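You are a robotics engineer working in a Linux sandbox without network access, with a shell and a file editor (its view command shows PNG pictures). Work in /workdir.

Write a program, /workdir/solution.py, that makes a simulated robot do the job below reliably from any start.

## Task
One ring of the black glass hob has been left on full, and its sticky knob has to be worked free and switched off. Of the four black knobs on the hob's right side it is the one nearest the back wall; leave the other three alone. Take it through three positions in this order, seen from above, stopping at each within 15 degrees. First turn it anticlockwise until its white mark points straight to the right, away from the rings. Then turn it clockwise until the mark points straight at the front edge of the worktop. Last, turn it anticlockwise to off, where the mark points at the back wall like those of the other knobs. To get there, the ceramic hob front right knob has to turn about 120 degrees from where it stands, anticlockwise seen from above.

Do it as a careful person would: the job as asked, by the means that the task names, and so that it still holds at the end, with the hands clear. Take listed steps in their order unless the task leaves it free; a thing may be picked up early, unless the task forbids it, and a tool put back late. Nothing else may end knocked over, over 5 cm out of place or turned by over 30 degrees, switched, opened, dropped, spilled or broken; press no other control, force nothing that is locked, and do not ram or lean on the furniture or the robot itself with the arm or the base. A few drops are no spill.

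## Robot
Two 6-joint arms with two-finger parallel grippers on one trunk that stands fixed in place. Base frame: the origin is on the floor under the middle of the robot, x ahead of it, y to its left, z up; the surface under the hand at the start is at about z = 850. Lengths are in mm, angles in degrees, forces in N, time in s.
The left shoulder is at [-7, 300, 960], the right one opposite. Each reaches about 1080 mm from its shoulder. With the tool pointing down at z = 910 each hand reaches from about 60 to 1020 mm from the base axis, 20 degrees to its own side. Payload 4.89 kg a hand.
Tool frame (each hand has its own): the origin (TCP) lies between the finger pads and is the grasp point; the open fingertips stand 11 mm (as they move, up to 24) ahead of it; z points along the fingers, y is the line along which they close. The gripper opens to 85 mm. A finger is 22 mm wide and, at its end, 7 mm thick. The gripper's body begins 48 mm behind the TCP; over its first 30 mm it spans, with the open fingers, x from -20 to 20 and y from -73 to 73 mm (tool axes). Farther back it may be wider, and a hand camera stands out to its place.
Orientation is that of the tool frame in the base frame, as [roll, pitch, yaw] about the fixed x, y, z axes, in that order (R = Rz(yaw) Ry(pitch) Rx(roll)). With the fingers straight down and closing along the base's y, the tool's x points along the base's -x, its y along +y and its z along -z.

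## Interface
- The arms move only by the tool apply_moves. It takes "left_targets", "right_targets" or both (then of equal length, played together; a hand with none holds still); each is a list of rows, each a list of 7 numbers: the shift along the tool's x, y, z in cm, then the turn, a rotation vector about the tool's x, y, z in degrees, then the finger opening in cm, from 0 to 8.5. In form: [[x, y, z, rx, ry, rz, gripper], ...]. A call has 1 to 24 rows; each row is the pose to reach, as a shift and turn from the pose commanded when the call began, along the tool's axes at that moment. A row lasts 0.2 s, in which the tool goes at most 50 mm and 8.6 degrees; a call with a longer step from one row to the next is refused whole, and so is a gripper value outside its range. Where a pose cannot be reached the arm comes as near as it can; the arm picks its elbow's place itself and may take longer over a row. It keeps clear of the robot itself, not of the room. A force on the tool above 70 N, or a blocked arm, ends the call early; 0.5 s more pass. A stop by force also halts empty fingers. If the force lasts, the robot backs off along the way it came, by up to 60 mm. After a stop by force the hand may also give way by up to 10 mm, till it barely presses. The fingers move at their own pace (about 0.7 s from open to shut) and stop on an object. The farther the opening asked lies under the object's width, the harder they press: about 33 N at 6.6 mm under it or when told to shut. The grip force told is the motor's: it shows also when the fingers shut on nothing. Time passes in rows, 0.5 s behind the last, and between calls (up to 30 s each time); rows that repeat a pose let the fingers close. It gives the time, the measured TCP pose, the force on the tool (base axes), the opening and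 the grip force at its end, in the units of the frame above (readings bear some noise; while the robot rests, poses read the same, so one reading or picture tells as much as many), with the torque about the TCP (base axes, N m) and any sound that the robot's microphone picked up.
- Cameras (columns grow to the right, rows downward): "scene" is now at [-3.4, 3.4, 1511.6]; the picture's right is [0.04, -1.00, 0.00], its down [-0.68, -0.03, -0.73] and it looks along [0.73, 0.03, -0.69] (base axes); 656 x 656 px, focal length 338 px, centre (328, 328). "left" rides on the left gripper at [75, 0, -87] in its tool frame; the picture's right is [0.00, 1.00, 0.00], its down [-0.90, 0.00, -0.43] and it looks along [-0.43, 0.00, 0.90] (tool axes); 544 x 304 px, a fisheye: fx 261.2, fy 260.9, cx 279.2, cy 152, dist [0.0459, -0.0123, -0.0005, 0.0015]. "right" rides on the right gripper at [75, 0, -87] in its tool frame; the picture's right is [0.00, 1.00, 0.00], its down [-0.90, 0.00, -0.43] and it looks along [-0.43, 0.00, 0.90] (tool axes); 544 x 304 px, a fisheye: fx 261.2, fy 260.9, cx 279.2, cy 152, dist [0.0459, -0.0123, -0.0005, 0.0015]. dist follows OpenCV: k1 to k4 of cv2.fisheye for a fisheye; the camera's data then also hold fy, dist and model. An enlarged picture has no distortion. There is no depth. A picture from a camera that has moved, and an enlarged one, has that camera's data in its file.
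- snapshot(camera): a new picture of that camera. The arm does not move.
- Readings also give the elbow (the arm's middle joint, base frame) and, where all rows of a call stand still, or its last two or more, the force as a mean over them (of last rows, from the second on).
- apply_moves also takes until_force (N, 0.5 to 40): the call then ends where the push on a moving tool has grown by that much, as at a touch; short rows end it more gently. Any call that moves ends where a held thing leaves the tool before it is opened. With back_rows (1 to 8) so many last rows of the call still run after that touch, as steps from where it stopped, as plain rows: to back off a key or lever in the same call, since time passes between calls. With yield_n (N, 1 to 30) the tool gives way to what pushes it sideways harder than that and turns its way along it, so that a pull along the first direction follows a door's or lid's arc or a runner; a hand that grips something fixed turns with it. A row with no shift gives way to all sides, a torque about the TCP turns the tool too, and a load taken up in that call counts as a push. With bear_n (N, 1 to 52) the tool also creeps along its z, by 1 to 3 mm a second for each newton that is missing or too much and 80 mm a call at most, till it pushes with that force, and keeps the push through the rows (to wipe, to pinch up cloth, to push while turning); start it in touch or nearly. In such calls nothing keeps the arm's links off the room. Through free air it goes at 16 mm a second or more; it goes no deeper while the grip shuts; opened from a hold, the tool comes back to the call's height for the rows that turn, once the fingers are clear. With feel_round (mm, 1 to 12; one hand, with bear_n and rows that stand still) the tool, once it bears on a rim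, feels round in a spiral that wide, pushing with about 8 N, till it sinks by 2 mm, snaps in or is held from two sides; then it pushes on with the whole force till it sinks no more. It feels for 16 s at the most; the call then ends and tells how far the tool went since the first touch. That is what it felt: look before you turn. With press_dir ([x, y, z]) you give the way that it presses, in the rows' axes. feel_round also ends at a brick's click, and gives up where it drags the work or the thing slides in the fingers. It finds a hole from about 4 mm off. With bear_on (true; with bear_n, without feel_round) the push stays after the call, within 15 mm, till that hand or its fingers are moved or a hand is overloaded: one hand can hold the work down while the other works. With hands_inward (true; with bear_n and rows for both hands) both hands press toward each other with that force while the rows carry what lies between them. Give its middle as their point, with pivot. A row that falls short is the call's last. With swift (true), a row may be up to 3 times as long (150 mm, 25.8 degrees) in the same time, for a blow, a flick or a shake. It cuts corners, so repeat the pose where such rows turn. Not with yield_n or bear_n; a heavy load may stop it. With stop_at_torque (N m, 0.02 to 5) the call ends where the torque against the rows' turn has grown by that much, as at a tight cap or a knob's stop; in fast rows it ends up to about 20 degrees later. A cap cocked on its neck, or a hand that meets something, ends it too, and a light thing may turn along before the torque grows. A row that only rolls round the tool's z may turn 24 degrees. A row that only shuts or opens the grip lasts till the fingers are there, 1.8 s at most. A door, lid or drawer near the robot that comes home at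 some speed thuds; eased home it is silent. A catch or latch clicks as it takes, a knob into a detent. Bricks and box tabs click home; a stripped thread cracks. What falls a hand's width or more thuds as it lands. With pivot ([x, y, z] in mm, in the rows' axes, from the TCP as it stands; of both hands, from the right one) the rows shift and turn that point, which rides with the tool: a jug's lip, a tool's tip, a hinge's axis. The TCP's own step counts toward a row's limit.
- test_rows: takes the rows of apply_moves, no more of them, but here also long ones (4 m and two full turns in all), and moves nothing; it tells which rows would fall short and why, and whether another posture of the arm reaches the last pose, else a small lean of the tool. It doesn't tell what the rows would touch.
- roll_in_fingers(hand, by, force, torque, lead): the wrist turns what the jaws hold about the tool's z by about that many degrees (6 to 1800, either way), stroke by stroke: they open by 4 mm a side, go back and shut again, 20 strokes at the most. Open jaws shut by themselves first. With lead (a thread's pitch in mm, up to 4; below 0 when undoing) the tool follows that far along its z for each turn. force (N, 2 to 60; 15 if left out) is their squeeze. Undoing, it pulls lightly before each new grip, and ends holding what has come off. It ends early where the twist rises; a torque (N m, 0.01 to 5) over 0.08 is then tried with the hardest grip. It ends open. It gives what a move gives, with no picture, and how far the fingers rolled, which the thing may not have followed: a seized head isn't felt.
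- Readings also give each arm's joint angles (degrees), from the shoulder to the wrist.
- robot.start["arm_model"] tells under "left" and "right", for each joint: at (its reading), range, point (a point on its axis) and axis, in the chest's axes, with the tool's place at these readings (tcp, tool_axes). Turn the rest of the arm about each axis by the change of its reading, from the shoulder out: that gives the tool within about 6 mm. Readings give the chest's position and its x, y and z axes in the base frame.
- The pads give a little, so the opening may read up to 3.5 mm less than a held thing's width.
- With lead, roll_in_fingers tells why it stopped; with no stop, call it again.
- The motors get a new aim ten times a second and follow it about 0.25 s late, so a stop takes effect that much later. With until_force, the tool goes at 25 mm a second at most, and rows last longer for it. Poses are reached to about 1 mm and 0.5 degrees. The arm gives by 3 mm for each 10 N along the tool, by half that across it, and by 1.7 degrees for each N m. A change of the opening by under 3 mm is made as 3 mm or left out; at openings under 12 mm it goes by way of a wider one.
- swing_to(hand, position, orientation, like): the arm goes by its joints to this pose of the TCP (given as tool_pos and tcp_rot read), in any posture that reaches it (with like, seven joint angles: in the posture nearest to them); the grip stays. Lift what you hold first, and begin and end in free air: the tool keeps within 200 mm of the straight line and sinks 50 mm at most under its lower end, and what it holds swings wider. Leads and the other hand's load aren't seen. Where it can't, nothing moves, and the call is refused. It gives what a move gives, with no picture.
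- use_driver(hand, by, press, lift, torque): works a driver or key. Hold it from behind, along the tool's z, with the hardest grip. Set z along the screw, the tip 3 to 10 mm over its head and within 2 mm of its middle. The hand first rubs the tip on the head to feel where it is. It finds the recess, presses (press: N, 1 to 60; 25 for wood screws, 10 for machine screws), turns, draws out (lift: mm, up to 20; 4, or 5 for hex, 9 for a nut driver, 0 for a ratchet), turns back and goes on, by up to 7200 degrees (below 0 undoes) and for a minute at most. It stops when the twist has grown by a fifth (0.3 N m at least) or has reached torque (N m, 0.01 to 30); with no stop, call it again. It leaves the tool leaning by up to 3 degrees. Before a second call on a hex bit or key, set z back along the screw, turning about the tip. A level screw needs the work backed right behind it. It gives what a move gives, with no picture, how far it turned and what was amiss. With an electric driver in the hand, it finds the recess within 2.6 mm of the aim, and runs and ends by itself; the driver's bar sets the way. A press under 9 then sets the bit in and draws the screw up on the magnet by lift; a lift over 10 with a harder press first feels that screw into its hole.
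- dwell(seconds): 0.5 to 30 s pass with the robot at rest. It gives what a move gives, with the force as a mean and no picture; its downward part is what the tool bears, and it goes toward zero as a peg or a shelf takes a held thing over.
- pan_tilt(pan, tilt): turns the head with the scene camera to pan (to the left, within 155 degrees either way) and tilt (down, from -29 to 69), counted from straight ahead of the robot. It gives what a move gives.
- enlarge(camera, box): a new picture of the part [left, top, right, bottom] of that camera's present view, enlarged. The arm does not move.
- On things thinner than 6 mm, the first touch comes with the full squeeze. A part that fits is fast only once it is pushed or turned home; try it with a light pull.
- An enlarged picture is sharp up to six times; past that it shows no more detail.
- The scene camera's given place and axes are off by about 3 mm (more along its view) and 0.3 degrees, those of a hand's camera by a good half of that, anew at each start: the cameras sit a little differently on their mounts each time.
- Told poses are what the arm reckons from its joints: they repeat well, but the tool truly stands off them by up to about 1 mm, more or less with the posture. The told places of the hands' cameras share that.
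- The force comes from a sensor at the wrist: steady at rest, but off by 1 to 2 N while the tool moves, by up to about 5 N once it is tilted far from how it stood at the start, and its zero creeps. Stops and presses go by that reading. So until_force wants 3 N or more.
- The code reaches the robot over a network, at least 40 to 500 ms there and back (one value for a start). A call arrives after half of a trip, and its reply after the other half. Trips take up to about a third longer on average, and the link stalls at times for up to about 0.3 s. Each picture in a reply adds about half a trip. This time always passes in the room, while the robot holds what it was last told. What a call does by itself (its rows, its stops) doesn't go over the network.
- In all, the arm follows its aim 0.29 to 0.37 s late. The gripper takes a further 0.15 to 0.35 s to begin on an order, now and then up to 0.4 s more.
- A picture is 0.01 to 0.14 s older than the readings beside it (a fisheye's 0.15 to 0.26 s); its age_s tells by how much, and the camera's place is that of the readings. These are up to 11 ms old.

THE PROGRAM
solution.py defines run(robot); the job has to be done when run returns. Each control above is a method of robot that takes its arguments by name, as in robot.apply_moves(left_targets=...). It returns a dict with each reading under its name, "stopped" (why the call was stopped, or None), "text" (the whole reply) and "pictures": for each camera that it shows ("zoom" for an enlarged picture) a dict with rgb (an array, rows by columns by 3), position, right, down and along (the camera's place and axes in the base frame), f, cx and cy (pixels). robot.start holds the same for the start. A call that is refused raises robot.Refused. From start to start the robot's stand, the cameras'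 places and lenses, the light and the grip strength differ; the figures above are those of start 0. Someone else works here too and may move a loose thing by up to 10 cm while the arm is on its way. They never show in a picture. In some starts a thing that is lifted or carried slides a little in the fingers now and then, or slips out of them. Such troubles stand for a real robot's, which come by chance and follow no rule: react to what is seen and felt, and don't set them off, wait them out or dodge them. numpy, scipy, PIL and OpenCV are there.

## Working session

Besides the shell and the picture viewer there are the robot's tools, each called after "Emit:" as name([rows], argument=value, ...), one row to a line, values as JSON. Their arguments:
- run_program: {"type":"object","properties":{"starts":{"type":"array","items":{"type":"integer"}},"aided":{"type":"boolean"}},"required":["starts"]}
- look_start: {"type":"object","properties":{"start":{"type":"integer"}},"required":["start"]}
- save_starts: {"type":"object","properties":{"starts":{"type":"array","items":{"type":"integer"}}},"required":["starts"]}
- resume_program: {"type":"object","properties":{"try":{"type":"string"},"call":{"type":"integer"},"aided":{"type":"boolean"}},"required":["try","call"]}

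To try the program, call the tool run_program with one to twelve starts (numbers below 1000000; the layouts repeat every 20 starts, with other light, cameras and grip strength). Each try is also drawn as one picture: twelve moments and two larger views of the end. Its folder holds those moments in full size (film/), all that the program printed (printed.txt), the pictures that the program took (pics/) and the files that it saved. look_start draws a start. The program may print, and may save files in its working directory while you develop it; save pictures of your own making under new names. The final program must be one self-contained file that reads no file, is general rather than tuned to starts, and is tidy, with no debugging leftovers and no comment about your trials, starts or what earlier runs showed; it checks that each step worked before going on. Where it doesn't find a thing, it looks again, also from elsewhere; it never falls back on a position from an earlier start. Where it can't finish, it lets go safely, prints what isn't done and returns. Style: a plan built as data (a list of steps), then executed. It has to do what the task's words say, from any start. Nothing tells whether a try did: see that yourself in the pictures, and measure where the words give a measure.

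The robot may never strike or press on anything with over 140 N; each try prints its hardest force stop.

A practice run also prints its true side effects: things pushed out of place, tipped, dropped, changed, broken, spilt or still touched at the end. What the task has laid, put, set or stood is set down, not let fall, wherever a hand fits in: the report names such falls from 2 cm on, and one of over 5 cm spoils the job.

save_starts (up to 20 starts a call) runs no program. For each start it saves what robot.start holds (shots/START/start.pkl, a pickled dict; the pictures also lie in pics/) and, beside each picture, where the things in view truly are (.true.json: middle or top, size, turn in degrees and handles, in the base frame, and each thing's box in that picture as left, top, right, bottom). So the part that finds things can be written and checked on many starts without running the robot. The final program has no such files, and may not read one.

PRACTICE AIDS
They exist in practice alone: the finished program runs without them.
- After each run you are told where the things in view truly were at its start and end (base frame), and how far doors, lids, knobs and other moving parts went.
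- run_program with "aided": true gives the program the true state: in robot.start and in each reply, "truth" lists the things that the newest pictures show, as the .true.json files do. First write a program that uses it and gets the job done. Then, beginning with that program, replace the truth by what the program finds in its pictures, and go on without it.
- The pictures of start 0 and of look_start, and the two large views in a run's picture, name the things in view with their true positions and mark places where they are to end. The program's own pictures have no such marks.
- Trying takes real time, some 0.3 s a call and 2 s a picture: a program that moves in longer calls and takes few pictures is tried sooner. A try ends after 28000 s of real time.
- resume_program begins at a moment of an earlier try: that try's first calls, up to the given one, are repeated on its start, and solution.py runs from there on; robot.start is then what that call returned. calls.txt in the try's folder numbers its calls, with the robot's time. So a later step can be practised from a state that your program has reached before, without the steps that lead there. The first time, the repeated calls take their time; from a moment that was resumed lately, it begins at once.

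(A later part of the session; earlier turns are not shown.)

View /workdir/pics/stops.png

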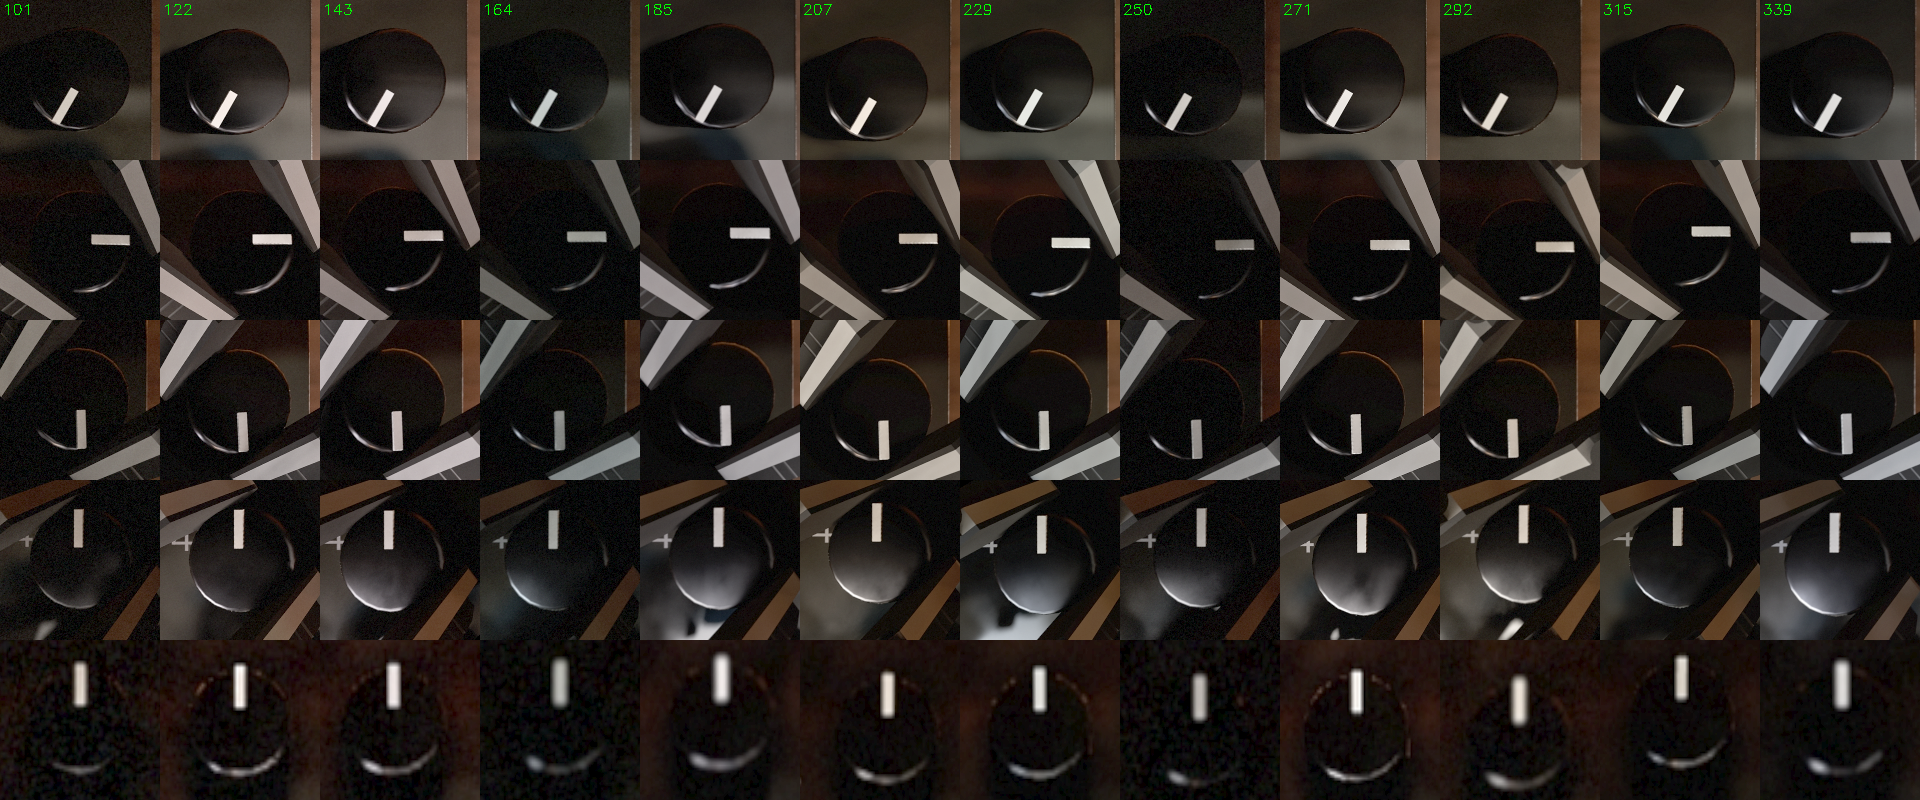

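Emit:
run_program(starts=[1000,2006,3008,4013,5014,6016,7017,8018,91019,123403,555506,777712])

```text
start 1000: the program ran to its end; ended at 77 s after 42 calls; force stops 0; side effects: none; picture: runs/007_start1000/film.png
truly, at the start (base frame, mm): ceramic hob front right knob middle [754.0, -192.0, 865.0], turned to 210.0 degrees (shut 0.0, open 210.0); cooker hood visor middle [639.0, 62.0, 1509.0], slid to 0.0 (shut 0.0, open 90.0); ceramic hob front left knob middle [580.0, -192.0, 865.0], turned to 0.0 degrees (shut 0.0, open 210.0); ceramic hob back left knob middle [638.0, -192.0, 865.0], turned to 0.0 degrees (shut 0.0, open 210.0)
truly, at the end (base frame, mm): ceramic hob front right knob middle [754.0, -192.0, 865.0], turned to 0.0 degrees (shut 0.0, open 210.0); ceramic hob back left knob middle [638.0, -192.0, 865.0], turned to 0.0 degrees (shut 0.0, open 210.0); ceramic hob back right knob middle [696.0, -192.0, 865.0], turned to 0.0 degrees (shut 0.0, open 210.0); ceramic hob front left knob middle [580.0, -192.0, 865.0], turned to 0.0 degrees (shut 0.0, open 210.0); oven temperature dial middle [492.0, -101.0, 736.0], turned to 0.0 degrees (shut 0.0, open 270.0); cooker hood visor middle [639.0, 62.0, 1509.0], slid to 0.0 (shut 0.0, open 90.0)
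truly, parts that move: ceramic hob front right knob turns from 0 (shut) to 210 (open) degrees: 210 at the start, 0 to 210 on the way, 0 at the end; cooker hood visor slides from 0 (shut) to 90 (open) mm: 0 at the start, 0 to 0 on the way, 0 at the end; ceramic hob front left knob turns from 0 (shut) to 210 (open) degrees: 0 at the start, 0 to 0 on the way, 0 at the end; ceramic hob back left knob turns from 0 (shut) to 210 (open) degrees: 0 at the start, 0 to 0 on the way, 0 at the end; ceramic hob back right knob turns from 0 (shut) to 210 (open) degrees: 0 at the start, 0 to 0 on the way, 0 at the end; oven temperature dial turns from 0 (shut) to 270 (open) degrees: 0 at the start, 0 to 0 on the way, 0 at the end
find the four knobs
measure the knob nearest the wall
grip the knob
turn the mark anticlockwise to the right
  the mark stands 90.8 degrees clockwise from off
turn the mark clockwise to the front
  the mark stands 179.1 degrees clockwise from off
turn the mark anticlockwise to off
  the mark stands 0.1 degrees clockwise from off
let go of the knob
confirm that the knob is off
  the marks, front to back, stand at [0.1, 0.2, 0.1, 0.2]
Done: the knob is off and the hand is clear.

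start 2006: the program ran to its end; ended at 79 s after 42 calls; force stops 0; side effects: none; picture: runs/007_start2006/film.png
truly, at the start (base frame, mm): ceramic hob front right knob middle [754.0, -192.0, 865.0], turned to 210.0 degrees (shut 0.0, open 210.0); ceramic hob front left knob middle [580.0, -192.0, 865.0], turned to 0.0 degrees (shut 0.0, open 210.0); cooker hood visor middle [639.0, 62.0, 1509.0], slid to 0.0 (shut 0.0, open 90.0); ceramic hob back left knob middle [638.0, -192.0, 865.0], turned to 0.0 degrees (shut 0.0, open 210.0); ceramic hob back right knob middle [696.0, -192.0, 865.0], turned to 0.0 degrees (shut 0.0, open 210.0)
truly, at the end (base frame, mm): ceramic hob front right knob middle [754.0, -192.0, 865.0], turned to 0.0 degrees (shut 0.0, open 210.0); ceramic hob back left knob middle [638.0, -192.0, 865.0], turned to 0.0 degrees (shut 0.0, open 210.0); ceramic hob back right knob middle [696.0, -192.0, 865.0], turned to 0.0 degrees (shut 0.0, open 210.0); ceramic hob front left knob middle [580.0, -192.0, 865.0], turned to 0.0 degrees (shut 0.0, open 210.0); oven temperature dial middle [492.0, -101.0, 736.0], turned to 0.0 degrees (shut 0.0, open 270.0); cooker hood visor middle [639.0, 62.0, 1509.0], slid to 0.0 (shut 0.0, open 90.0)
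truly, parts that move: ceramic hob front right knob turns from 0 (shut) to 210 (open) degrees: 210 at the start, -0 to 210 on the way, 0 at the end; ceramic hob front left knob turns from 0 (shut) to 210 (open) degrees: 0 at the start, 0 to 0 on the way, 0 at the end; cooker hood visor slides from 0 (shut) to 90 (open) mm: 0 at the start, 0 to 0 on the way, 0 at the end; ceramic hob back left knob turns from 0 (shut) to 210 (open) degrees: 0 at the start, 0 to 0 on the way, 0 at the end; ceramic hob back right knob turns from 0 (shut) to 210 (open) degrees: 0 at the start, 0 to 0 on the way, 0 at the end; oven temperature dial turns from 0 (shut) to 270 (open) degrees: 0 at the start, 0 to 0 on the way, 0 at the end
find the four knobs
measure the knob nearest the wall
grip the knob
turn the mark anticlockwise to the right
  the mark stands 90.7 degrees clockwise from off
turn the mark clockwise to the front
  the mark stands 179.4 degrees clockwise from off
turn the mark anticlockwise to off
  the mark stands 0.7 degrees clockwise from off
let go of the knob
confirm that the knob is off
  the marks, front to back, stand at [0.1, -0.0, -0.1, 0.2]
Done: the knob is off and the hand is clear.

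start 3008: the program ran to its end; ended at 84 s after 41 calls; force stops 0; side effects: none; picture: runs/007_start3008/film.png
truly, at the start (base frame, mm): ceramic hob front right knob middle [754.0, -142.0, 865.0], turned to 210.0 degrees (shut 0.0, open 210.0); ceramic hob front left knob middle [580.0, -142.0, 865.0], turned to 0.0 degrees (shut 0.0, open 210.0); ceramic hob back left knob middle [638.0, -142.0, 865.0], turned to 0.0 degrees (shut 0.0, open 210.0); ceramic hob back right knob middle [696.0, -142.0, 865.0], turned to 0.0 degrees (shut 0.0, open 210.0); cooker hood visor middle [639.0, 112.0, 1509.0], slid to 0.0 (shut 0.0, open 90.0); oven mode dial middle [492.0, 264.0, 736.0], turned to 0.0 degrees (shut 0.0, open 180.0); black ladle middle [958.0, -635.0, 959.0], turned -67.0 degrees; wooden spoon middle [942.0, -627.0, 974.0], turned -46.0 degrees; oven temperature dial middle [491.0, -51.0, 736.0], turned to 0.0 degrees (shut 0.0, open 270.0); black serving spoon middle [978.0, -624.0, 974.0], turned -100.0 degrees
truly, at the end (base frame, mm): ceramic hob front right knob middle [754.0, -142.0, 865.0], turned to 0.0 degrees (shut 0.0, open 210.0); ceramic hob back left knob middle [638.0, -142.0, 865.0], turned to 0.0 degrees (shut 0.0, open 210.0); ceramic hob back right knob middle [696.0, -142.0, 865.0], turned to 0.0 degrees (shut 0.0, open 210.0); ceramic hob front left knob middle [580.0, -142.0, 865.0], turned to 0.0 degrees (shut 0.0, open 210.0); oven temperature dial middle [491.0, -51.0, 736.0], turned to 0.0 degrees (shut 0.0, open 270.0); cooker hood visor middle [639.0, 112.0, 1509.0], slid to 0.0 (shut 0.0, open 90.0); oven mode dial middle [492.0, 264.0, 736.0], turned to 0.0 degrees (shut 0.0, open 180.0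)
truly, parts that move: ceramic hob front right knob turns from 0 (shut) to 210 (open) degrees: 210 at the start, -0 to 210 on the way, 0 at the end; ceramic hob front left knob turns from 0 (shut) to 210 (open) degrees: 0 at the start, 0 to 0 on the way, 0 at the end; ceramic hob back left knob turns from 0 (shut) to 210 (open) degrees: 0 at the start, 0 to 0 on the way, 0 at the end; ceramic hob back right knob turns from 0 (shut) to 210 (open) degrees: 0 at the start, 0 to 0 on the way, 0 at the end; cooker hood visor slides from 0 (shut) to 90 (open) mm: 0 at the start, 0 to 0 on the way, 0 at the end; oven mode dial turns from 0 (shut) to 180 (open) degrees: 0 at the start, 0 to 0 on the way, 0 at the end; oven temperature dial turns from 0 (shut) to 270 (open) degrees: 0 at the start, 0 to 0 on the way, 0 at the end
find the four knobs
measure the knob nearest the wall
grip the knob
turn the mark anticlockwise to the right
  the mark stands 90.5 degrees clockwise from off
turn the mark clockwise to the front
  the mark stands 179.5 degrees clockwise from off
turn the mark anticlockwise to off
  the mark stands 0.2 degrees clockwise from off
let go of the knob
confirm that the knob is off
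  the marks, front to back, stand at [0.4, -0.1, -0.1, 0.1]
Done: the knob is off and the hand is clear.

start 4013: the program ran to its end; ended at 75 s after 41 calls; force stops 0; side effects: none; picture: runs/007_start4013/film.png
truly, at the start (base frame, mm): ceramic hob front right knob middle [804.0, -142.0, 865.0], turned to 210.0 degrees (shut 0.0, open 210.0); ceramic hob front left knob middle [630.0, -142.0, 865.0], turned to 0.0 degrees (shut 0.0, open 210.0); cooker hood visor middle [689.0, 112.0, 1509.0], slid to 0.0 (shut 0.0, open 90.0); ceramic hob back left knob middle [688.0, -142.0, 865.0], turned to 0.0 degrees (shut 0.0, open 210.0); oven temperature dial middle [542.0, -51.0, 736.0], turned to 0.0 degrees (shut 0.0, open 270.0)
truly, at the end (base frame, mm): ceramic hob front right knob middle [804.0, -142.0, 865.0], turned to 0.0 degrees (shut 0.0, open 210.0); ceramic hob back left knob middle [688.0, -142.0, 865.0], turned to 0.0 degrees (shut 0.0, open 210.0); ceramic hob back right knob middle [746.0, -142.0, 865.0], turned to 0.0 degrees (shut 0.0, open 210.0); ceramic hob front left knob middle [630.0, -142.0, 865.0], turned to 0.0 degrees (shut 0.0, open 210.0); oven temperature dial middle [542.0, -51.0, 736.0], turned to 0.0 degrees (shut 0.0, open 270.0); cooker hood visor middle [689.0, 112.0, 1509.0], slid to 0.0 (shut 0.0, open 90.0)
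truly, parts that move: ceramic hob front right knob turns from 0 (shut) to 210 (open) degrees: 210 at the start, -0 to 210 on the way, 0 at the end; ceramic hob front left knob turns from 0 (shut) to 210 (open) degrees: 0 at the start, 0 to 0 on the way, 0 at the end; cooker hood visor slides from 0 (shut) to 90 (open) mm: 0 at the start, 0 to 0 on the way, 0 at the end; ceramic hob back left knob turns from 0 (shut) to 210 (open) degrees: 0 at the start, 0 to 0 on the way, 0 at the end; oven temperature dial turns from 0 (shut) to 270 (open) degrees: 0 at the start, 0 to 0 on the way, 0 at the end; ceramic hob back right knob turns from 0 (shut) to 210 (open) degrees: 0 at the start, 0 to 0 on the way, 0 at the end
find the four knobs
measure the knob nearest the wall
grip the knob
turn the mark anticlockwise to the right
  the mark stands 90.3 degrees clockwise from off
turn the mark clockwise to the front
  the mark stands 179.5 degrees clockwise from off
turn the mark anticlockwise to off
  the mark stands 0.6 degrees clockwise from off
let go of the knob
confirm that the knob is off
  the marks, front to back, stand at [0.2, 0.3, 0.2, -0.1]
Done: the knob is off and the hand is clear.

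start 5014: the program ran to its end; ended at 73 s after 41 calls; force stops 0; side effects: none; picture: runs/007_start5014/film.png
truly, at the start (base frame, mm): ceramic hob front right knob middle [754.0, -142.0, 865.0], turned to 210.0 degrees (shut 0.0, open 210.0); ceramic hob front left knob middle [580.0, -142.0, 865.0], turned to 0.0 degrees (shut 0.0, open 210.0); cooker hood visor middle [639.0, 112.0, 1509.0], slid to 0.0 (shut 0.0, open 90.0); ceramic hob back left knob middle [638.0, -142.0, 865.0], turned to 0.0 degrees (shut 0.0, open 210.0); ceramic hob back right knob middle [696.0, -142.0, 865.0], turned to 0.0 degrees (shut 0.0, open 210.0)
truly, at the end (base frame, mm): ceramic hob front right knob middle [754.0, -142.0, 865.0], turned to 0.0 degrees (shut 0.0, open 210.0); ceramic hob back left knob middle [638.0, -142.0, 865.0], turned to 0.0 degrees (shut 0.0, open 210.0); ceramic hob back right knob middle [696.0, -142.0, 865.0], turned to 0.0 degrees (shut 0.0, open 210.0); ceramic hob front left knob middle [580.0, -142.0, 865.0], turned to 0.0 degrees (shut 0.0, open 210.0); oven temperature dial middle [492.0, -51.0, 736.0], turned to 0.0 degrees (shut 0.0, open 270.0); cooker hood visor middle [639.0, 112.0, 1509.0], slid to 0.0 (shut 0.0, open 90.0); cooker hood fan slider middle [580.0, 132.0, 1579.0], slid to 0.0 (shut 0.0, open 48.0); cooker hood light slider middle [580.0, 205.0, 1579.0], slid to 0.0 (shut 0.0, open 32.0)
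truly, parts that move: ceramic hob front right knob turns from 0 (shut) to 210 (open) degrees: 210 at the start, -0 to 210 on the way, 0 at the end; ceramic hob front left knob turns from 0 (shut) to 210 (open) degrees: 0 at the start, 0 to 0 on the way, 0 at the end; cooker hood visor slides from 0 (shut) to 90 (open) mm: 0 at the start, 0 to 0 on the way, 0 at the end; ceramic hob back left knob turns from 0 (shut) to 210 (open) degrees: 0 at the start, 0 to 0 on the way, 0 at the end; ceramic hob back right knob turns from 0 (shut) to 210 (open) degrees: 0 at the start, 0 to 0 on the way, 0 at the end; cooker hood fan slider slides from 0 (shut) to 48 (open) mm: 0 at the start, 0 to 0 on the way, 0 at the end; cooker hood light slider slides from 0 (shut) to 32 (open) mm: 0 at the start, 0 to 0 on the way, 0 at the end; oven temperature dial turns from 0 (shut) to 270 (open) degrees: 0 at the start, 0 to 0 on the way, 0 at the end
find the four knobs
measure the knob nearest the wall
grip the knob
turn the mark anticlockwise to the right
  the mark stands 91.4 degrees clockwise from off
turn the mark clockwise to the front
  the mark stands 178.8 degrees clockwise from off
turn the mark anticlockwise to off
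  the mark stands 0.4 degrees clockwise from off
let go of the knob
confirm that the knob is off
  the marks, front to back, stand at [-0.1, 0.1, -0.1, 0.5]
Done: the knob is off and the hand is clear.

start 6016: the program ran to its end; ended at 85 s after 42 calls; force stops 0; side effects: none; picture: runs/007_start6016/film.png
truly, at the start (base frame, mm): ceramic hob front right knob middle [754.0, -142.0, 865.0], turned to 210.0 degrees (shut 0.0, open 210.0); ceramic hob front left knob middle [580.0, -142.0, 865.0], turned to 0.0 degrees (shut 0.0, open 210.0); cooker hood visor middle [639.0, 112.0, 1509.0], slid to 0.0 (shut 0.0, open 90.0); ceramic hob back left knob middle [638.0, -142.0, 865.0], turned to 0.0 degrees (shut 0.0, open 210.0); ceramic hob back right knob middle [696.0, -142.0, 865.0], turned to 0.0 degrees (shut 0.0, open 210.0); cooker hood fan slider middle [580.0, 132.0, 1579.0], slid to 0.0 (shut 0.0, open 48.0); oven mode dial middle [492.0, 264.0, 736.0], turned to 0.0 degrees (shut 0.0, open 180.0); cooker hood light slider middle [580.0, 205.0, 1579.0], slid to 0.0 (shut 0.0, open 32.0); oven temperature dial middle [492.0, -51.0, 736.0], turned to 0.0 degrees (shut 0.0, open 270.0)
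truly, at the end (base frame, mm): ceramic hob front right knob middle [754.0, -142.0, 865.0], turned to 0.0 degrees (shut 0.0, open 210.0); ceramic hob back left knob middle [638.0, -142.0, 865.0], turned to 0.0 degrees (shut 0.0, open 210.0); ceramic hob back right knob middle [696.0, -142.0, 865.0], turned to 0.0 degrees (shut 0.0, open 210.0); ceramic hob front left knob middle [580.0, -142.0, 865.0], turned to 0.0 degrees (shut 0.0, open 210.0); oven temperature dial middle [492.0, -51.0, 736.0], turned to 0.0 degrees (shut 0.0, open 270.0); cooker hood visor middle [639.0, 112.0, 1509.0], slid to 0.0 (shut 0.0, open 90.0); cooker hood fan slider middle [580.0, 132.0, 1579.0], slid to 0.0 (shut 0.0, open 48.0); oven mode dial middle [492.0, 264.0, 736.0], turned to 0.0 degrees (shut 0.0, open 180.0); cooker hood light slider middle [580.0, 205.0, 1579.0], slid to 0.0 (shut 0.0, open 32.0)
truly, parts that move: ceramic hob front right knob turns from 0 (shut) to 210 (open) degrees: 210 at the start, -0 to 210 on the way, 0 at the end; ceramic hob front left knob turns from 0 (shut) to 210 (open) degrees: 0 at the start, 0 to 0 on the way, 0 at the end; cooker hood visor slides from 0 (shut) to 90 (open) mm: 0 at the start, 0 to 0 on the way, 0 at the end; ceramic hob back left knob turns from 0 (shut) to 210 (open) degrees: 0 at the start, 0 to 0 on the way, 0 at the end; ceramic hob back right knob turns from 0 (shut) to 210 (open) degrees: 0 at the start, 0 to 0 on the way, 0 at the end; cooker hood fan slider slides from 0 (shut) to 48 (open) mm: 0 at the start, 0 to 0 on the way, 0 at the end; oven mode dial turns from 0 (shut) to 180 (open) degrees: 0 at the start, 0 to 0 on the way, 0 at the end; cooker hood light slider slides from 0 (shut) to 32 (open) mm: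 0 at the start, 0 to 0 on the way, 0 at the end
find the four knobs
measure the knob nearest the wall
grip the knob
turn the mark anticlockwise to the right
  the mark stands 90.5 degrees clockwise from off
turn the mark clockwise to the front
  the mark stands 179.1 degrees clockwise from off
turn the mark anticlockwise to off
  the mark stands 0.7 degrees clockwise from off
let go of the knob
confirm that the knob is off
  the marks, front to back, stand at [0.5, 0.1, -0.1, -0.3]
Done: the knob is off and the hand is clear.

start 7017: the program ran to its end; ended at 72 s after 43 calls; force stops 0; side effects: none; picture: runs/007_start7017/film.png
truly, at the start (base frame, mm): ceramic hob front right knob middle [754.0, -142.0, 865.0], turned to 210.0 degrees (shut 0.0, open 210.0); cooker hood visor middle [639.0, 112.0, 1509.0], slid to 0.0 (shut 0.0, open 90.0); ceramic hob front left knob middle [580.0, -142.0, 865.0], turned to 0.0 degrees (shut 0.0, open 210.0); ceramic hob back left knob middle [638.0, -142.0, 865.0], turned to 0.0 degrees (shut 0.0, open 210.0); black ladle middle [958.0, -635.0, 959.0], turned -67.0 degrees; wooden spoon middle [942.0, -627.0, 974.0], turned -46.0 degrees; cooker hood fan slider middle [580.0, 132.0, 1579.0], slid to 0.0 (shut 0.0, open 48.0); ceramic hob back right knob middle [696.0, -142.0, 865.0], turned to 0.0 degrees (shut 0.0, open 210.0); cooker hood light slider middle [580.0, 205.0, 1579.0], slid to 0.0 (shut 0.0, open 32.0); black serving spoon middle [978.0, -624.0, 974.0], turned -100.0 degrees; fish turner middle [988.0, -625.0, 977.0], turned -113.0 degrees
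truly, at the end (base frame, mm): ceramic hob front right knob middle [754.0, -142.0, 865.0], turned to 0.0 degrees (shut 0.0, open 210.0); ceramic hob back left knob middle [638.0, -142.0, 865.0], turned to 0.0 degrees (shut 0.0, open 210.0); ceramic hob back right knob middle [696.0, -142.0, 865.0], turned to 0.0 degrees (shut 0.0, open 210.0); ceramic hob front left knob middle [580.0, -142.0, 865.0], turned to 0.0 degrees (shut 0.0, open 210.0); oven temperature dial middle [491.0, -51.0, 736.0], turned to 0.0 degrees (shut 0.0, open 270.0); cooker hood visor middle [639.0, 112.0, 1509.0], slid to 0.0 (shut 0.0, open 90.0); cooker hood fan slider middle [580.0, 132.0, 1579.0], slid to 0.0 (shut 0.0, open 48.0); cooker hood light slider middle [580.0, 205.0, 1579.0], slid to 0.0 (shut 0.0, open 32.0)
truly, parts that move: ceramic hob front right knob turns from 0 (shut) to 210 (open) degrees: 210 at the start, -0 to 210 on the way, 0 at the end; cooker hood visor slides from 0 (shut) to 90 (open) mm: 0 at the start, 0 to 0 on the way, 0 at the end; ceramic hob front left knob turns from 0 (shut) to 210 (open) degrees: 0 at the start, 0 to 0 on the way, 0 at the end; ceramic hob back left knob turns from 0 (shut) to 210 (open) degrees: 0 at the start, 0 to 0 on the way, 0 at the end; cooker hood fan slider slides from 0 (shut) to 48 (open) mm: 0 at the start, 0 to 0 on the way, 0 at the end; ceramic hob back right knob turns from 0 (shut) to 210 (open) degrees: 0 at the start, 0 to 0 on the way, 0 at the end; cooker hood light slider slides from 0 (shut) to 32 (open) mm: 0 at the start, 0 to 0 on the way, 0 at the end; oven temperature dial turns from 0 (shut) to 270 (open) degrees: 0 at the start, 0 to 0 on the way, 0 at the end
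find the four knobs
measure the knob nearest the wall
grip the knob
turn the mark anticlockwise to the right
  the mark stands 91.0 degrees clockwise from off
turn the mark clockwise to the front
  the mark stands 179.5 degrees clockwise from off
turn the mark anticlockwise to off
  the mark stands 0.4 degrees clockwise from off
let go of the knob
confirm that the knob is off
  the marks, front to back, stand at [0.1, 0.0, 0.2, -0.1]
Done: the knob is off and the hand is clear.

start 8018: the program ran to its end; ended at 74 s after 42 calls; force stops 0; side effects: none; picture: runs/007_start8018/film.png
truly, at the start (base frame, mm): ceramic hob front right knob middle [754.0, -142.0, 865.0], turned to 210.0 degrees (shut 0.0, open 210.0); ceramic hob front left knob middle [580.0, -142.0, 865.0], turned to 0.0 degrees (shut 0.0, open 210.0); cooker hood visor middle [639.0, 112.0, 1509.0], slid to 0.0 (shut 0.0, open 90.0); ceramic hob back left knob middle [638.0, -142.0, 865.0], turned to 0.0 degrees (shut 0.0, open 210.0); cooker hood fan slider middle [580.0, 132.0, 1579.0], slid to 0.0 (shut 0.0, open 48.0); ceramic hob back right knob middle [696.0, -142.0, 865.0], turned to 0.0 degrees (shut 0.0, open 210.0); cooker hood light slider middle [580.0, 205.0, 1579.0], slid to 0.0 (shut 0.0, open 32.0)
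truly, at the end (base frame, mm): ceramic hob front right knob middle [754.0, -142.0, 865.0], turned to 0.0 degrees (shut 0.0, open 210.0); ceramic hob back left knob middle [638.0, -142.0, 865.0], turned to 0.0 degrees (shut 0.0, open 210.0); ceramic hob back right knob middle [696.0, -142.0, 865.0], turned to 0.0 degrees (shut 0.0, open 210.0); ceramic hob front left knob middle [580.0, -142.0, 865.0], turned to 0.0 degrees (shut 0.0, open 210.0); oven temperature dial middle [492.0, -51.0, 736.0], turned to 0.0 degrees (shut 0.0, open 270.0); cooker hood visor middle [639.0, 112.0, 1509.0], slid to 0.0 (shut 0.0, open 90.0)
truly, parts that move: ceramic hob front right knob turns from 0 (shut) to 210 (open) degrees: 210 at the start, -0 to 210 on the way, 0 at the end; ceramic hob front left knob turns from 0 (shut) to 210 (open) degrees: 0 at the start, 0 to 0 on the way, 0 at the end; cooker hood visor slides from 0 (shut) to 90 (open) mm: 0 at the start, 0 to 0 on the way, 0 at the end; ceramic hob back left knob turns from 0 (shut) to 210 (open) degrees: 0 at the start, 0 to 0 on the way, 0 at the end; cooker hood fan slider slides from 0 (shut) to 48 (open) mm: 0 at the start, 0 to 0 on the way, 0 at the end; ceramic hob back right knob turns from 0 (shut) to 210 (open) degrees: 0 at the start, 0 to 0 on the way, 0 at the end; cooker hood light slider slides from 0 (shut) to 32 (open) mm: 0 at the start, 0 to 0 on the way, 0 at the end; oven temperature dial turns from 0 (shut) to 270 (open) degrees: 0 at the start, 0 to 0 on the way, 0 at the end
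find the four knobs
measure the knob nearest the wall
grip the knob
turn the mark anticlockwise to the right
  the mark stands 90.8 degrees clockwise from off
turn the mark clockwise to the front
  the mark stands 179.4 degrees clockwise from off
turn the mark anticlockwise to off
  the mark stands 0.5 degrees clockwise from off
let go of the knob
confirm that the knob is off
  the marks, front to back, stand at [-0.0, 0.4, -0.2, -0.1]
Done: the knob is off and the hand is clear.

start 91019: the program ran to its end; ended at 78 s after 41 calls; force stops 0; side effects: none; picture: runs/007_start91019/film.png
truly, at the start (base frame, mm): ceramic hob front right knob middle [804.0, -192.0, 865.0], turned to 210.0 degrees (shut 0.0, open 210.0); ceramic hob front left knob middle [630.0, -192.0, 865.0], turned to 0.0 degrees (shut 0.0, open 210.0); ceramic hob back left knob middle [688.0, -192.0, 865.0], turned to 0.0 degrees (shut 0.0, open 210.0); ceramic hob back right knob middle [746.0, -192.0, 865.0], turned to 0.0 degrees (shut 0.0, open 210.0)
truly, at the end (base frame, mm): ceramic hob front right knob middle [804.0, -192.0, 865.0], turned to 0.0 degrees (shut 0.0, open 210.0); ceramic hob back left knob middle [688.0, -192.0, 865.0], turned to 0.0 degrees (shut 0.0, open 210.0); ceramic hob back right knob middle [746.0, -192.0, 865.0], turned to 0.0 degrees (shut 0.0, open 210.0); ceramic hob front left knob middle [630.0, -192.0, 865.0], turned to 0.0 degrees (shut 0.0, open 210.0); oven temperature dial middle [542.0, -101.0, 736.0], turned to 0.0 degrees (shut 0.0, open 270.0); cooker hood visor middle [689.0, 62.0, 1509.0], slid to 0.0 (shut 0.0, open 90.0); cooker hood fan slider middle [630.0, 82.0, 1579.0], slid to 0.0 (shut 0.0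, open 48.0); cooker hood light slider middle [630.0, 155.0, 1579.0], slid to 0.0 (shut 0.0, open 32.0)
truly, parts that move: ceramic hob front right knob turns from 0 (shut) to 210 (open) degrees: 210 at the start, 0 to 210 on the way, 0 at the end; ceramic hob front left knob turns from 0 (shut) to 210 (open) degrees: 0 at the start, 0 to 0 on the way, 0 at the end; ceramic hob back left knob turns from 0 (shut) to 210 (open) degrees: 0 at the start, 0 to 0 on the way, 0 at the end; ceramic hob back right knob turns from 0 (shut) to 210 (open) degrees: 0 at the start, 0 to 0 on the way, 0 at the end; cooker hood visor slides from 0 (shut) to 90 (open) mm: 0 at the start, 0 to 0 on the way, 0 at the end; cooker hood fan slider slides from 0 (shut) to 48 (open) mm: 0 at the start, 0 to 0 on the way, 0 at the end; cooker hood light slider slides from 0 (shut) to 32 (open) mm: 0 at the start, 0 to 0 on the way, 0 at the end; oven temperature dial turns from 0 (shut) to 270 (open) degrees: 0 at the start, 0 to 0 on the way, 0 at the end
find the four knobs
measure the knob nearest the wall
grip the knob
turn the mark anticlockwise to the right
  the mark stands 90.3 degrees clockwise from off
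turn the mark clockwise to the front
  the mark stands 179.3 degrees clockwise from off
turn the mark anticlockwise to off
  the mark stands 0.6 degrees clockwise from off
let go of the knob
confirm that the knob is off
  the marks, front to back, stand at [-0.1, -0.1, 0.0, 0.2]
Done: the knob is off and the hand is clear.

start 123403: the program ran to its end; ended at 81 s after 42 calls; force stops 0; side effects: none; picture: runs/007_start123403/film.png
truly, at the start (base frame, mm): ceramic hob front right knob middle [754.0, -192.0, 865.0], turned to 210.0 degrees (shut 0.0, open 210.0); cooker hood visor middle [639.0, 62.0, 1509.0], slid to 0.0 (shut 0.0, open 90.0); cooker hood fan slider middle [580.0, 82.0, 1579.0], slid to 0.0 (shut 0.0, open 48.0); cooker hood light slider middle [580.0, 155.0, 1579.0], slid to 0.0 (shut 0.0, open 32.0); ceramic hob front left knob middle [580.0, -192.0, 865.0], turned to 0.0 degrees (shut 0.0, open 210.0); ceramic hob back left knob middle [638.0, -192.0, 865.0], turned to 0.0 degrees (shut 0.0, open 210.0); ceramic hob back right knob middle [696.0, -192.0, 865.0], turned to 0.0 degrees (shut 0.0, open 210.0)
truly, at the end (base frame, mm): ceramic hob front right knob middle [754.0, -192.0, 865.0], turned to 0.0 degrees (shut 0.0, open 210.0); ceramic hob back left knob middle [638.0, -192.0, 865.0], turned to 0.0 degrees (shut 0.0, open 210.0); ceramic hob back right knob middle [696.0, -192.0, 865.0], turned to 0.0 degrees (shut 0.0, open 210.0); ceramic hob front left knob middle [580.0, -192.0, 865.0], turned to 0.0 degrees (shut 0.0, open 210.0); oven temperature dial middle [492.0, -101.0, 736.0], turned to 0.0 degrees (shut 0.0, open 270.0); cooker hood visor middle [639.0, 62.0, 1509.0], slid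 to 0.0 (shut 0.0, open 90.0); cooker hood fan slider middle [580.0, 82.0, 1579.0], slid to 0.0 (shut 0.0, open 48.0); cooker hood light slider middle [580.0, 155.0, 1579.0], slid to 0.0 (shut 0.0, open 32.0)
truly, parts that move: ceramic hob front right knob turns from 0 (shut) to 210 (open) degrees: 210 at the start, 0 to 210 on the way, 0 at the end; cooker hood visor slides from 0 (shut) to 90 (open) mm: 0 at the start, 0 to 0 on the way, 0 at the end; cooker hood fan slider slides from 0 (shut) to 48 (open) mm: 0 at the start, 0 to 0 on the way, 0 at the end; cooker hood light slider slides from 0 (shut) to 32 (open) mm: 0 at the start, 0 to 0 on the way, 0 at the end; ceramic hob front left knob turns from 0 (shut) to 210 (open) degrees: 0 at the start, 0 to 0 on the way, 0 at the end; ceramic hob back left knob turns from 0 (shut) to 210 (open) degrees: 0 at the start, 0 to 0 on the way, 0 at the end; ceramic hob back right knob turns from 0 (shut) to 210 (open) degrees: 0 at the start, 0 to 0 on the way, 0 at the end; oven temperature dial turns from 0 (shut) to 270 (open) degrees: 0 at the start, 0 to 0 on the way, 0 at the end
find the four knobs
measure the knob nearest the wall
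grip the knob
turn the mark anticlockwise to the right
  the mark stands 90.5 degrees clockwise from off
turn the mark clockwise to the front
  the mark stands 178.5 degrees clockwise from off
turn the mark anticlockwise to off
  the mark stands 0.2 degrees clockwise from off
let go of the knob
confirm that the knob is off
  the marks, front to back, stand at [0.2, -0.2, 0.0, -0.2]
Done: the knob is off and the hand is clear.

start 555506: the program ran to its end; ended at 67 s after 41 calls; force stops 0; side effects: none; picture: runs/007_start555506/film.png
truly, at the start (base frame, mm): ceramic hob front right knob middle [754.0, -192.0, 865.0], turned to 210.0 degrees (shut 0.0, open 210.0); ceramic hob front left knob middle [580.0, -192.0, 865.0], turned to 0.0 degrees (shut 0.0, open 210.0); ceramic hob back left knob middle [638.0, -192.0, 865.0], turned to 0.0 degrees (shut 0.0, open 210.0); ceramic hob back right knob middle [696.0, -192.0, 865.0], turned to 0.0 degrees (shut 0.0, open 210.0); cooker hood visor middle [639.0, 62.0, 1509.0], slid to 0.0 (shut 0.0, open 90.0); oven mode dial middle [492.0, 214.0, 736.0], turned to 0.0 degrees (shut 0.0, open 180.0); cooker hood fan slider middle [580.0, 82.0, 1579.0], slid to 0.0 (shut 0.0, open 48.0); cooker hood light slider middle [580.0, 155.0, 1579.0], slid to 0.0 (shut 0.0, open 32.0)
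truly, at the end (base frame, mm): ceramic hob front right knob middle [754.0, -192.0, 865.0], turned to 0.0 degrees (shut 0.0, open 210.0); ceramic hob back left knob middle [638.0, -192.0, 865.0], turned to 0.0 degrees (shut 0.0, open 210.0); ceramic hob back right knob middle [696.0, -192.0, 865.0], turned to 0.0 degrees (shut 0.0, open 210.0); ceramic hob front left knob middle [580.0, -192.0, 865.0], turned to 0.0 degrees (shut 0.0, open 210.0); oven temperature dial middle [491.0, -101.0, 736.0], turned to 0.0 degrees (shut 0.0, open 270.0); cooker hood visor middle [639.0, 62.0, 1509.0], slid to 0.0 (shut 0.0, open 90.0); oven mode dial middle [492.0, 214.0, 736.0], turned to 0.0 degrees (shut 0.0, open 180.0)
truly, parts that move: ceramic hob front right knob turns from 0 (shut) to 210 (open) degrees: 210 at the start, -0 to 210 on the way, 0 at the end; ceramic hob front left knob turns from 0 (shut) to 210 (open) degrees: 0 at the start, 0 to 0 on the way, 0 at the end; ceramic hob back left knob turns from 0 (shut) to 210 (open) degrees: 0 at the start, 0 to 0 on the way, 0 at the end; ceramic hob back right knob turns from 0 (shut) to 210 (open) degrees: 0 at the start, 0 to 0 on the way, 0 at the end; cooker hood visor slides from 0 (shut) to 90 (open) mm: 0 at the start, 0 to 0 on the way, 0 at the end; oven mode dial turns from 0 (shut) to 180 (open) degrees: 0 at the start, 0 to 0 on the way, 0 at the end; cooker hood fan slider slides from 0 (shut) to 48 (open) mm: 0 at the start, 0 to 0 on the way, 0 at the end; cooker hood light slider slides from 0 (shut) to 32 (open) mm: 0 at the start, 0 to 0 on the way, 0 at the end
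find the four knobs
measure the knob nearest the wall
grip the knob
turn the mark anticlockwise to the right
  the mark stands 90.9 degrees clockwise from off
turn the mark clockwise to the front
  the mark stands 178.9 degrees clockwise from off
turn the mark anticlockwise to off
  the mark stands 0.3 degrees clockwise from off
let go of the knob
confirm that the knob is off
  the marks, front to back, stand at [-0.1, -0.1, -0.2, 0.0]
Done: the knob is off and the hand is clear.

start 777712: the program ran to its end; ended at 71 s after 41 calls; force stops 0; side effects: none; picture: runs/007_start777712/film.png
truly, at the start (base frame, mm): ceramic hob front right knob middle [754.0, -192.0, 865.0], turned to 210.0 degrees (shut 0.0, open 210.0); ceramic hob front left knob middle [580.0, -192.0, 865.0], turned to 0.0 degrees (shut 0.0, open 210.0); ceramic hob back left knob middle [638.0, -192.0, 865.0], turned to 0.0 degrees (shut 0.0, open 210.0); ceramic hob back right knob middle [696.0, -192.0, 865.0], turned to 0.0 degrees (shut 0.0, open 210.0); cooker hood visor middle [639.0, 62.0, 1509.0], slid to 0.0 (shut 0.0, open 90.0); cooker hood fan slider middle [580.0, 82.0, 1579.0], slid to 0.0 (shut 0.0, open 48.0); cooker hood light slider middle [580.0, 155.0, 1579.0], slid to 0.0 (shut 0.0, open 32.0)
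truly, at the end (base frame, mm): ceramic hob front right knob middle [754.0, -192.0, 865.0], turned to 0.3 degrees (shut 0.0, open 210.0); ceramic hob back left knob middle [638.0, -192.0, 865.0], turned to 0.0 degrees (shut 0.0, open 210.0); ceramic hob back right knob middle [696.0, -192.0, 865.0], turned to 0.0 degrees (shut 0.0, open 210.0); ceramic hob front left knob middle [580.0, -192.0, 865.0], turned to 0.0 degrees (shut 0.0, open 210.0); oven temperature dial middle [491.0, -101.0, 736.0], turned to 0.0 degrees (shut 0.0, open 270.0); cooker hood visor middle [639.0, 62.0, 1509.0], slid to 0.0 (shut 0.0, open 90.0); cooker hood fan slider middle [580.0, 82.0, 1579.0], slid to 0.0 (shut 0.0, open 48.0); cooker hood light slider middle [580.0, 155.0, 1579.0], slid to 0.0 (shut 0.0, open 32.0)
truly, parts that move: ceramic hob front right knob turns from 0 (shut) to 210 (open) degrees: 210 at the start, 0.3 to 210 on the way, 0.3 at the end; ceramic hob front left knob turns from 0 (shut) to 210 (open) degrees: 0 at the start, 0 to 0 on the way, 0 at the end; ceramic hob back left knob turns from 0 (shut) to 210 (open) degrees: 0 at the start, 0 to 0 on the way, 0 at the end; ceramic hob back right knob turns from 0 (shut) to 210 (open) degrees: 0 at the start, 0 to 0 on the way, 0 at the end; cooker hood visor slides from 0 (shut) to 90 (open) mm: 0 at the start, 0 to 0 on the way, 0 at the end; cooker hood fan slider slides from 0 (shut) to 48 (open) mm: 0 at the start, 0 to 0 on the way, 0 at the end; cooker hood light slider slides from 0 (shut) to 32 (open) mm: 0 at the start, 0 to 0 on the way, 0 at the end; oven temperature dial turns from 0 (shut) to 270 (open) degrees: 0 at the start, 0 to 0 on the way, 0 at the end
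find the four knobs
measure the knob nearest the wall
grip the knob
turn the mark anticlockwise to the right
  the mark stands 90.8 degrees clockwise from off
turn the mark clockwise to the front
  the mark stands 179.1 degrees clockwise from off
turn the mark anticlockwise to off
  the mark stands 0.8 degrees clockwise from off
let go of the knob
confirm that the knob is off
  the marks, front to back, stand at [-0.2, -0.1, -0.3, 1.3]
Done: the knob is off and the hand is clear.
```

```bash
cd /workdir; python check.py 007; cmp main.py solution.py && echo same; grep -n "open(\|truth\|pickle" solution.py
```

```text
1000 227/186 191/3 211/5 195/6 198/8 193/6 104/9 150/21 143/18 155/20 148/8 132/4 156/6 136/19 146/24 200/10
123403 220/180 165/0 170/0 175/2 170/6 189/4 68/5 143/14 140/15 132/14 121/2 119/2 117/3 111/16 123/14 164/17
2006 230/116 221/39 207/33 191/16 211/4 221/29 117/15 173/30 150/24 161/25 168/26 150/21 156/21 160/19 179/30 204/10
3008 219/84 191/8 167/10 174/4 165/9 170/11 109/8 126/11 119/11 129/11 143/11 131/7 124/7 129/22 137/46 190/14
4013 196/196 212/6 184/3 199/8 194/17 187/4 101/6 131/5 123/4 126/3 117/1 99/2 101/1 132/20 135/11 166/24
5014 222/89 179/0 166/0 165/0 153/17 158/2 83/1 104/6 96/7 101/7 119/0 107/0 123/0 118/23 126/13 179/36
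555506 205/58 170/0 170/0 171/1 153/5 175/7 81/7 124/11 128/11 134/11 124/5 111/5 106/4 98/16 103/16 176/15
6016 223/217 217/3 204/1 200/9 209/14 217/25 122/17 150/14 148/15 145/12 151/20 141/20 143/21 166/27 163/26 226/19
7017 214/147 194/28 190/25 203/29 193/13 195/4 107/6 143/10 150/10 131/8 144/2 139/0 137/0 142/14 147/14 186/15
777712 234/30 181/4 205/9 210/1 195/14 176/7 163/12 188/11 173/10 173/10 169/5 166/6 156/6 170/31 190/22 198/24
8018 227/103 185/7 168/10 169/1 178/9 181/4 100/12 144/15 117/11 130/12 120/8 96/6 118/8 129/15 134/14 182/16
91019 206/6 178/17 185/16 175/6 158/8 179/14 99/9 131/14 126/13 120/9 128/15 125/12 130/12 119/11 127/14 180/9
same
```

View /workdir/pics/stops.png

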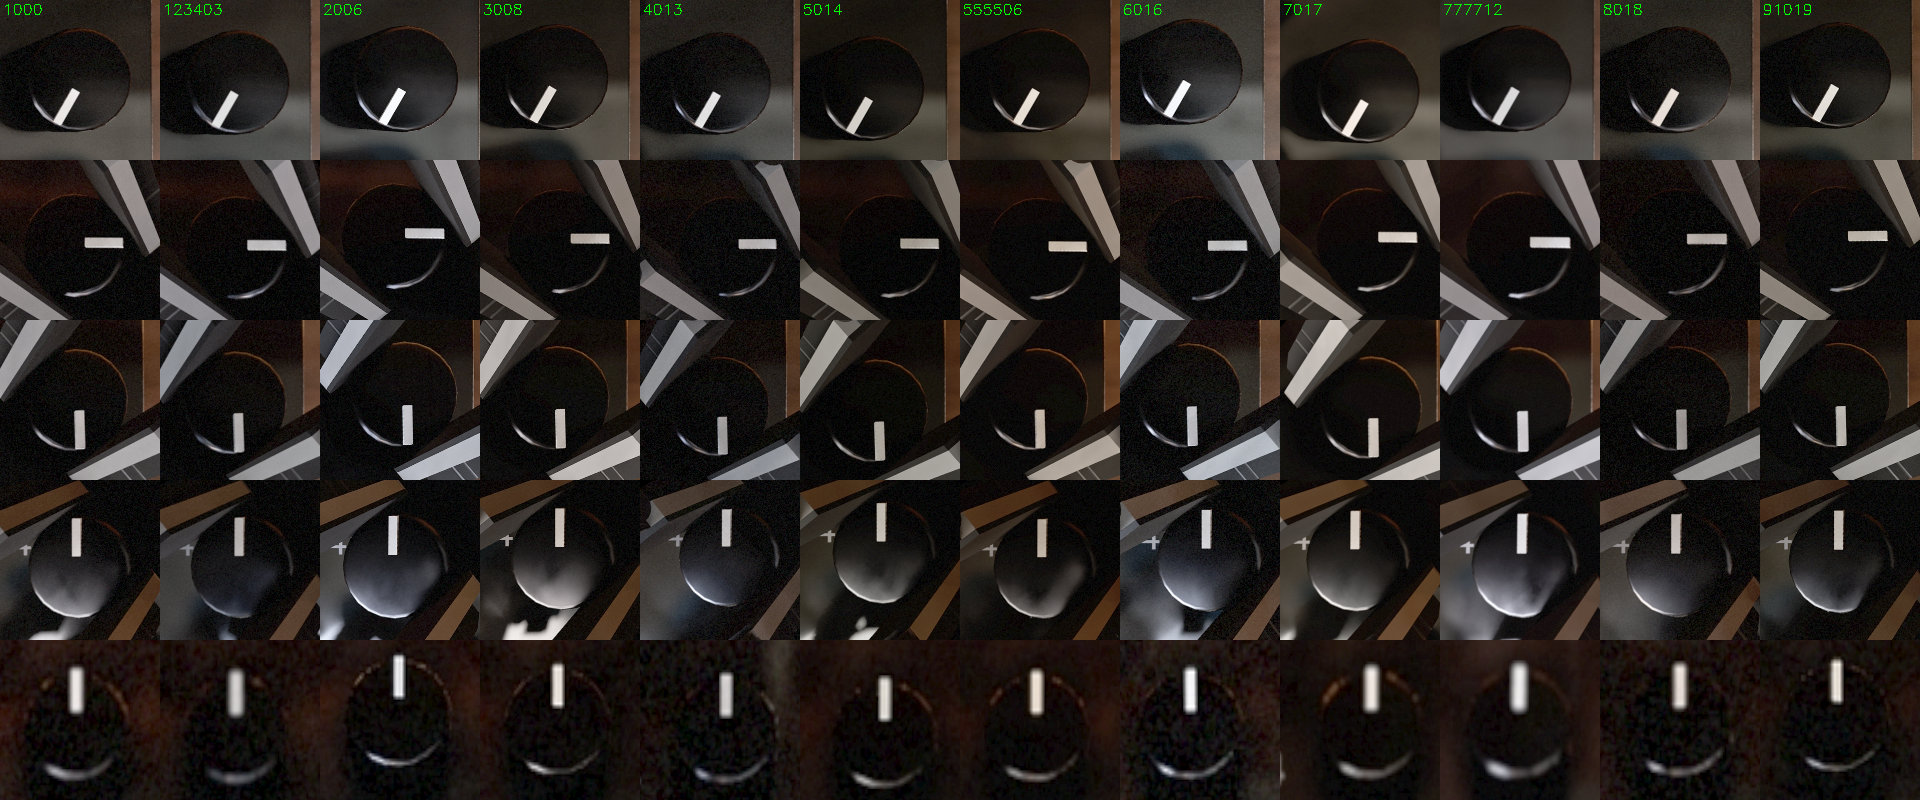

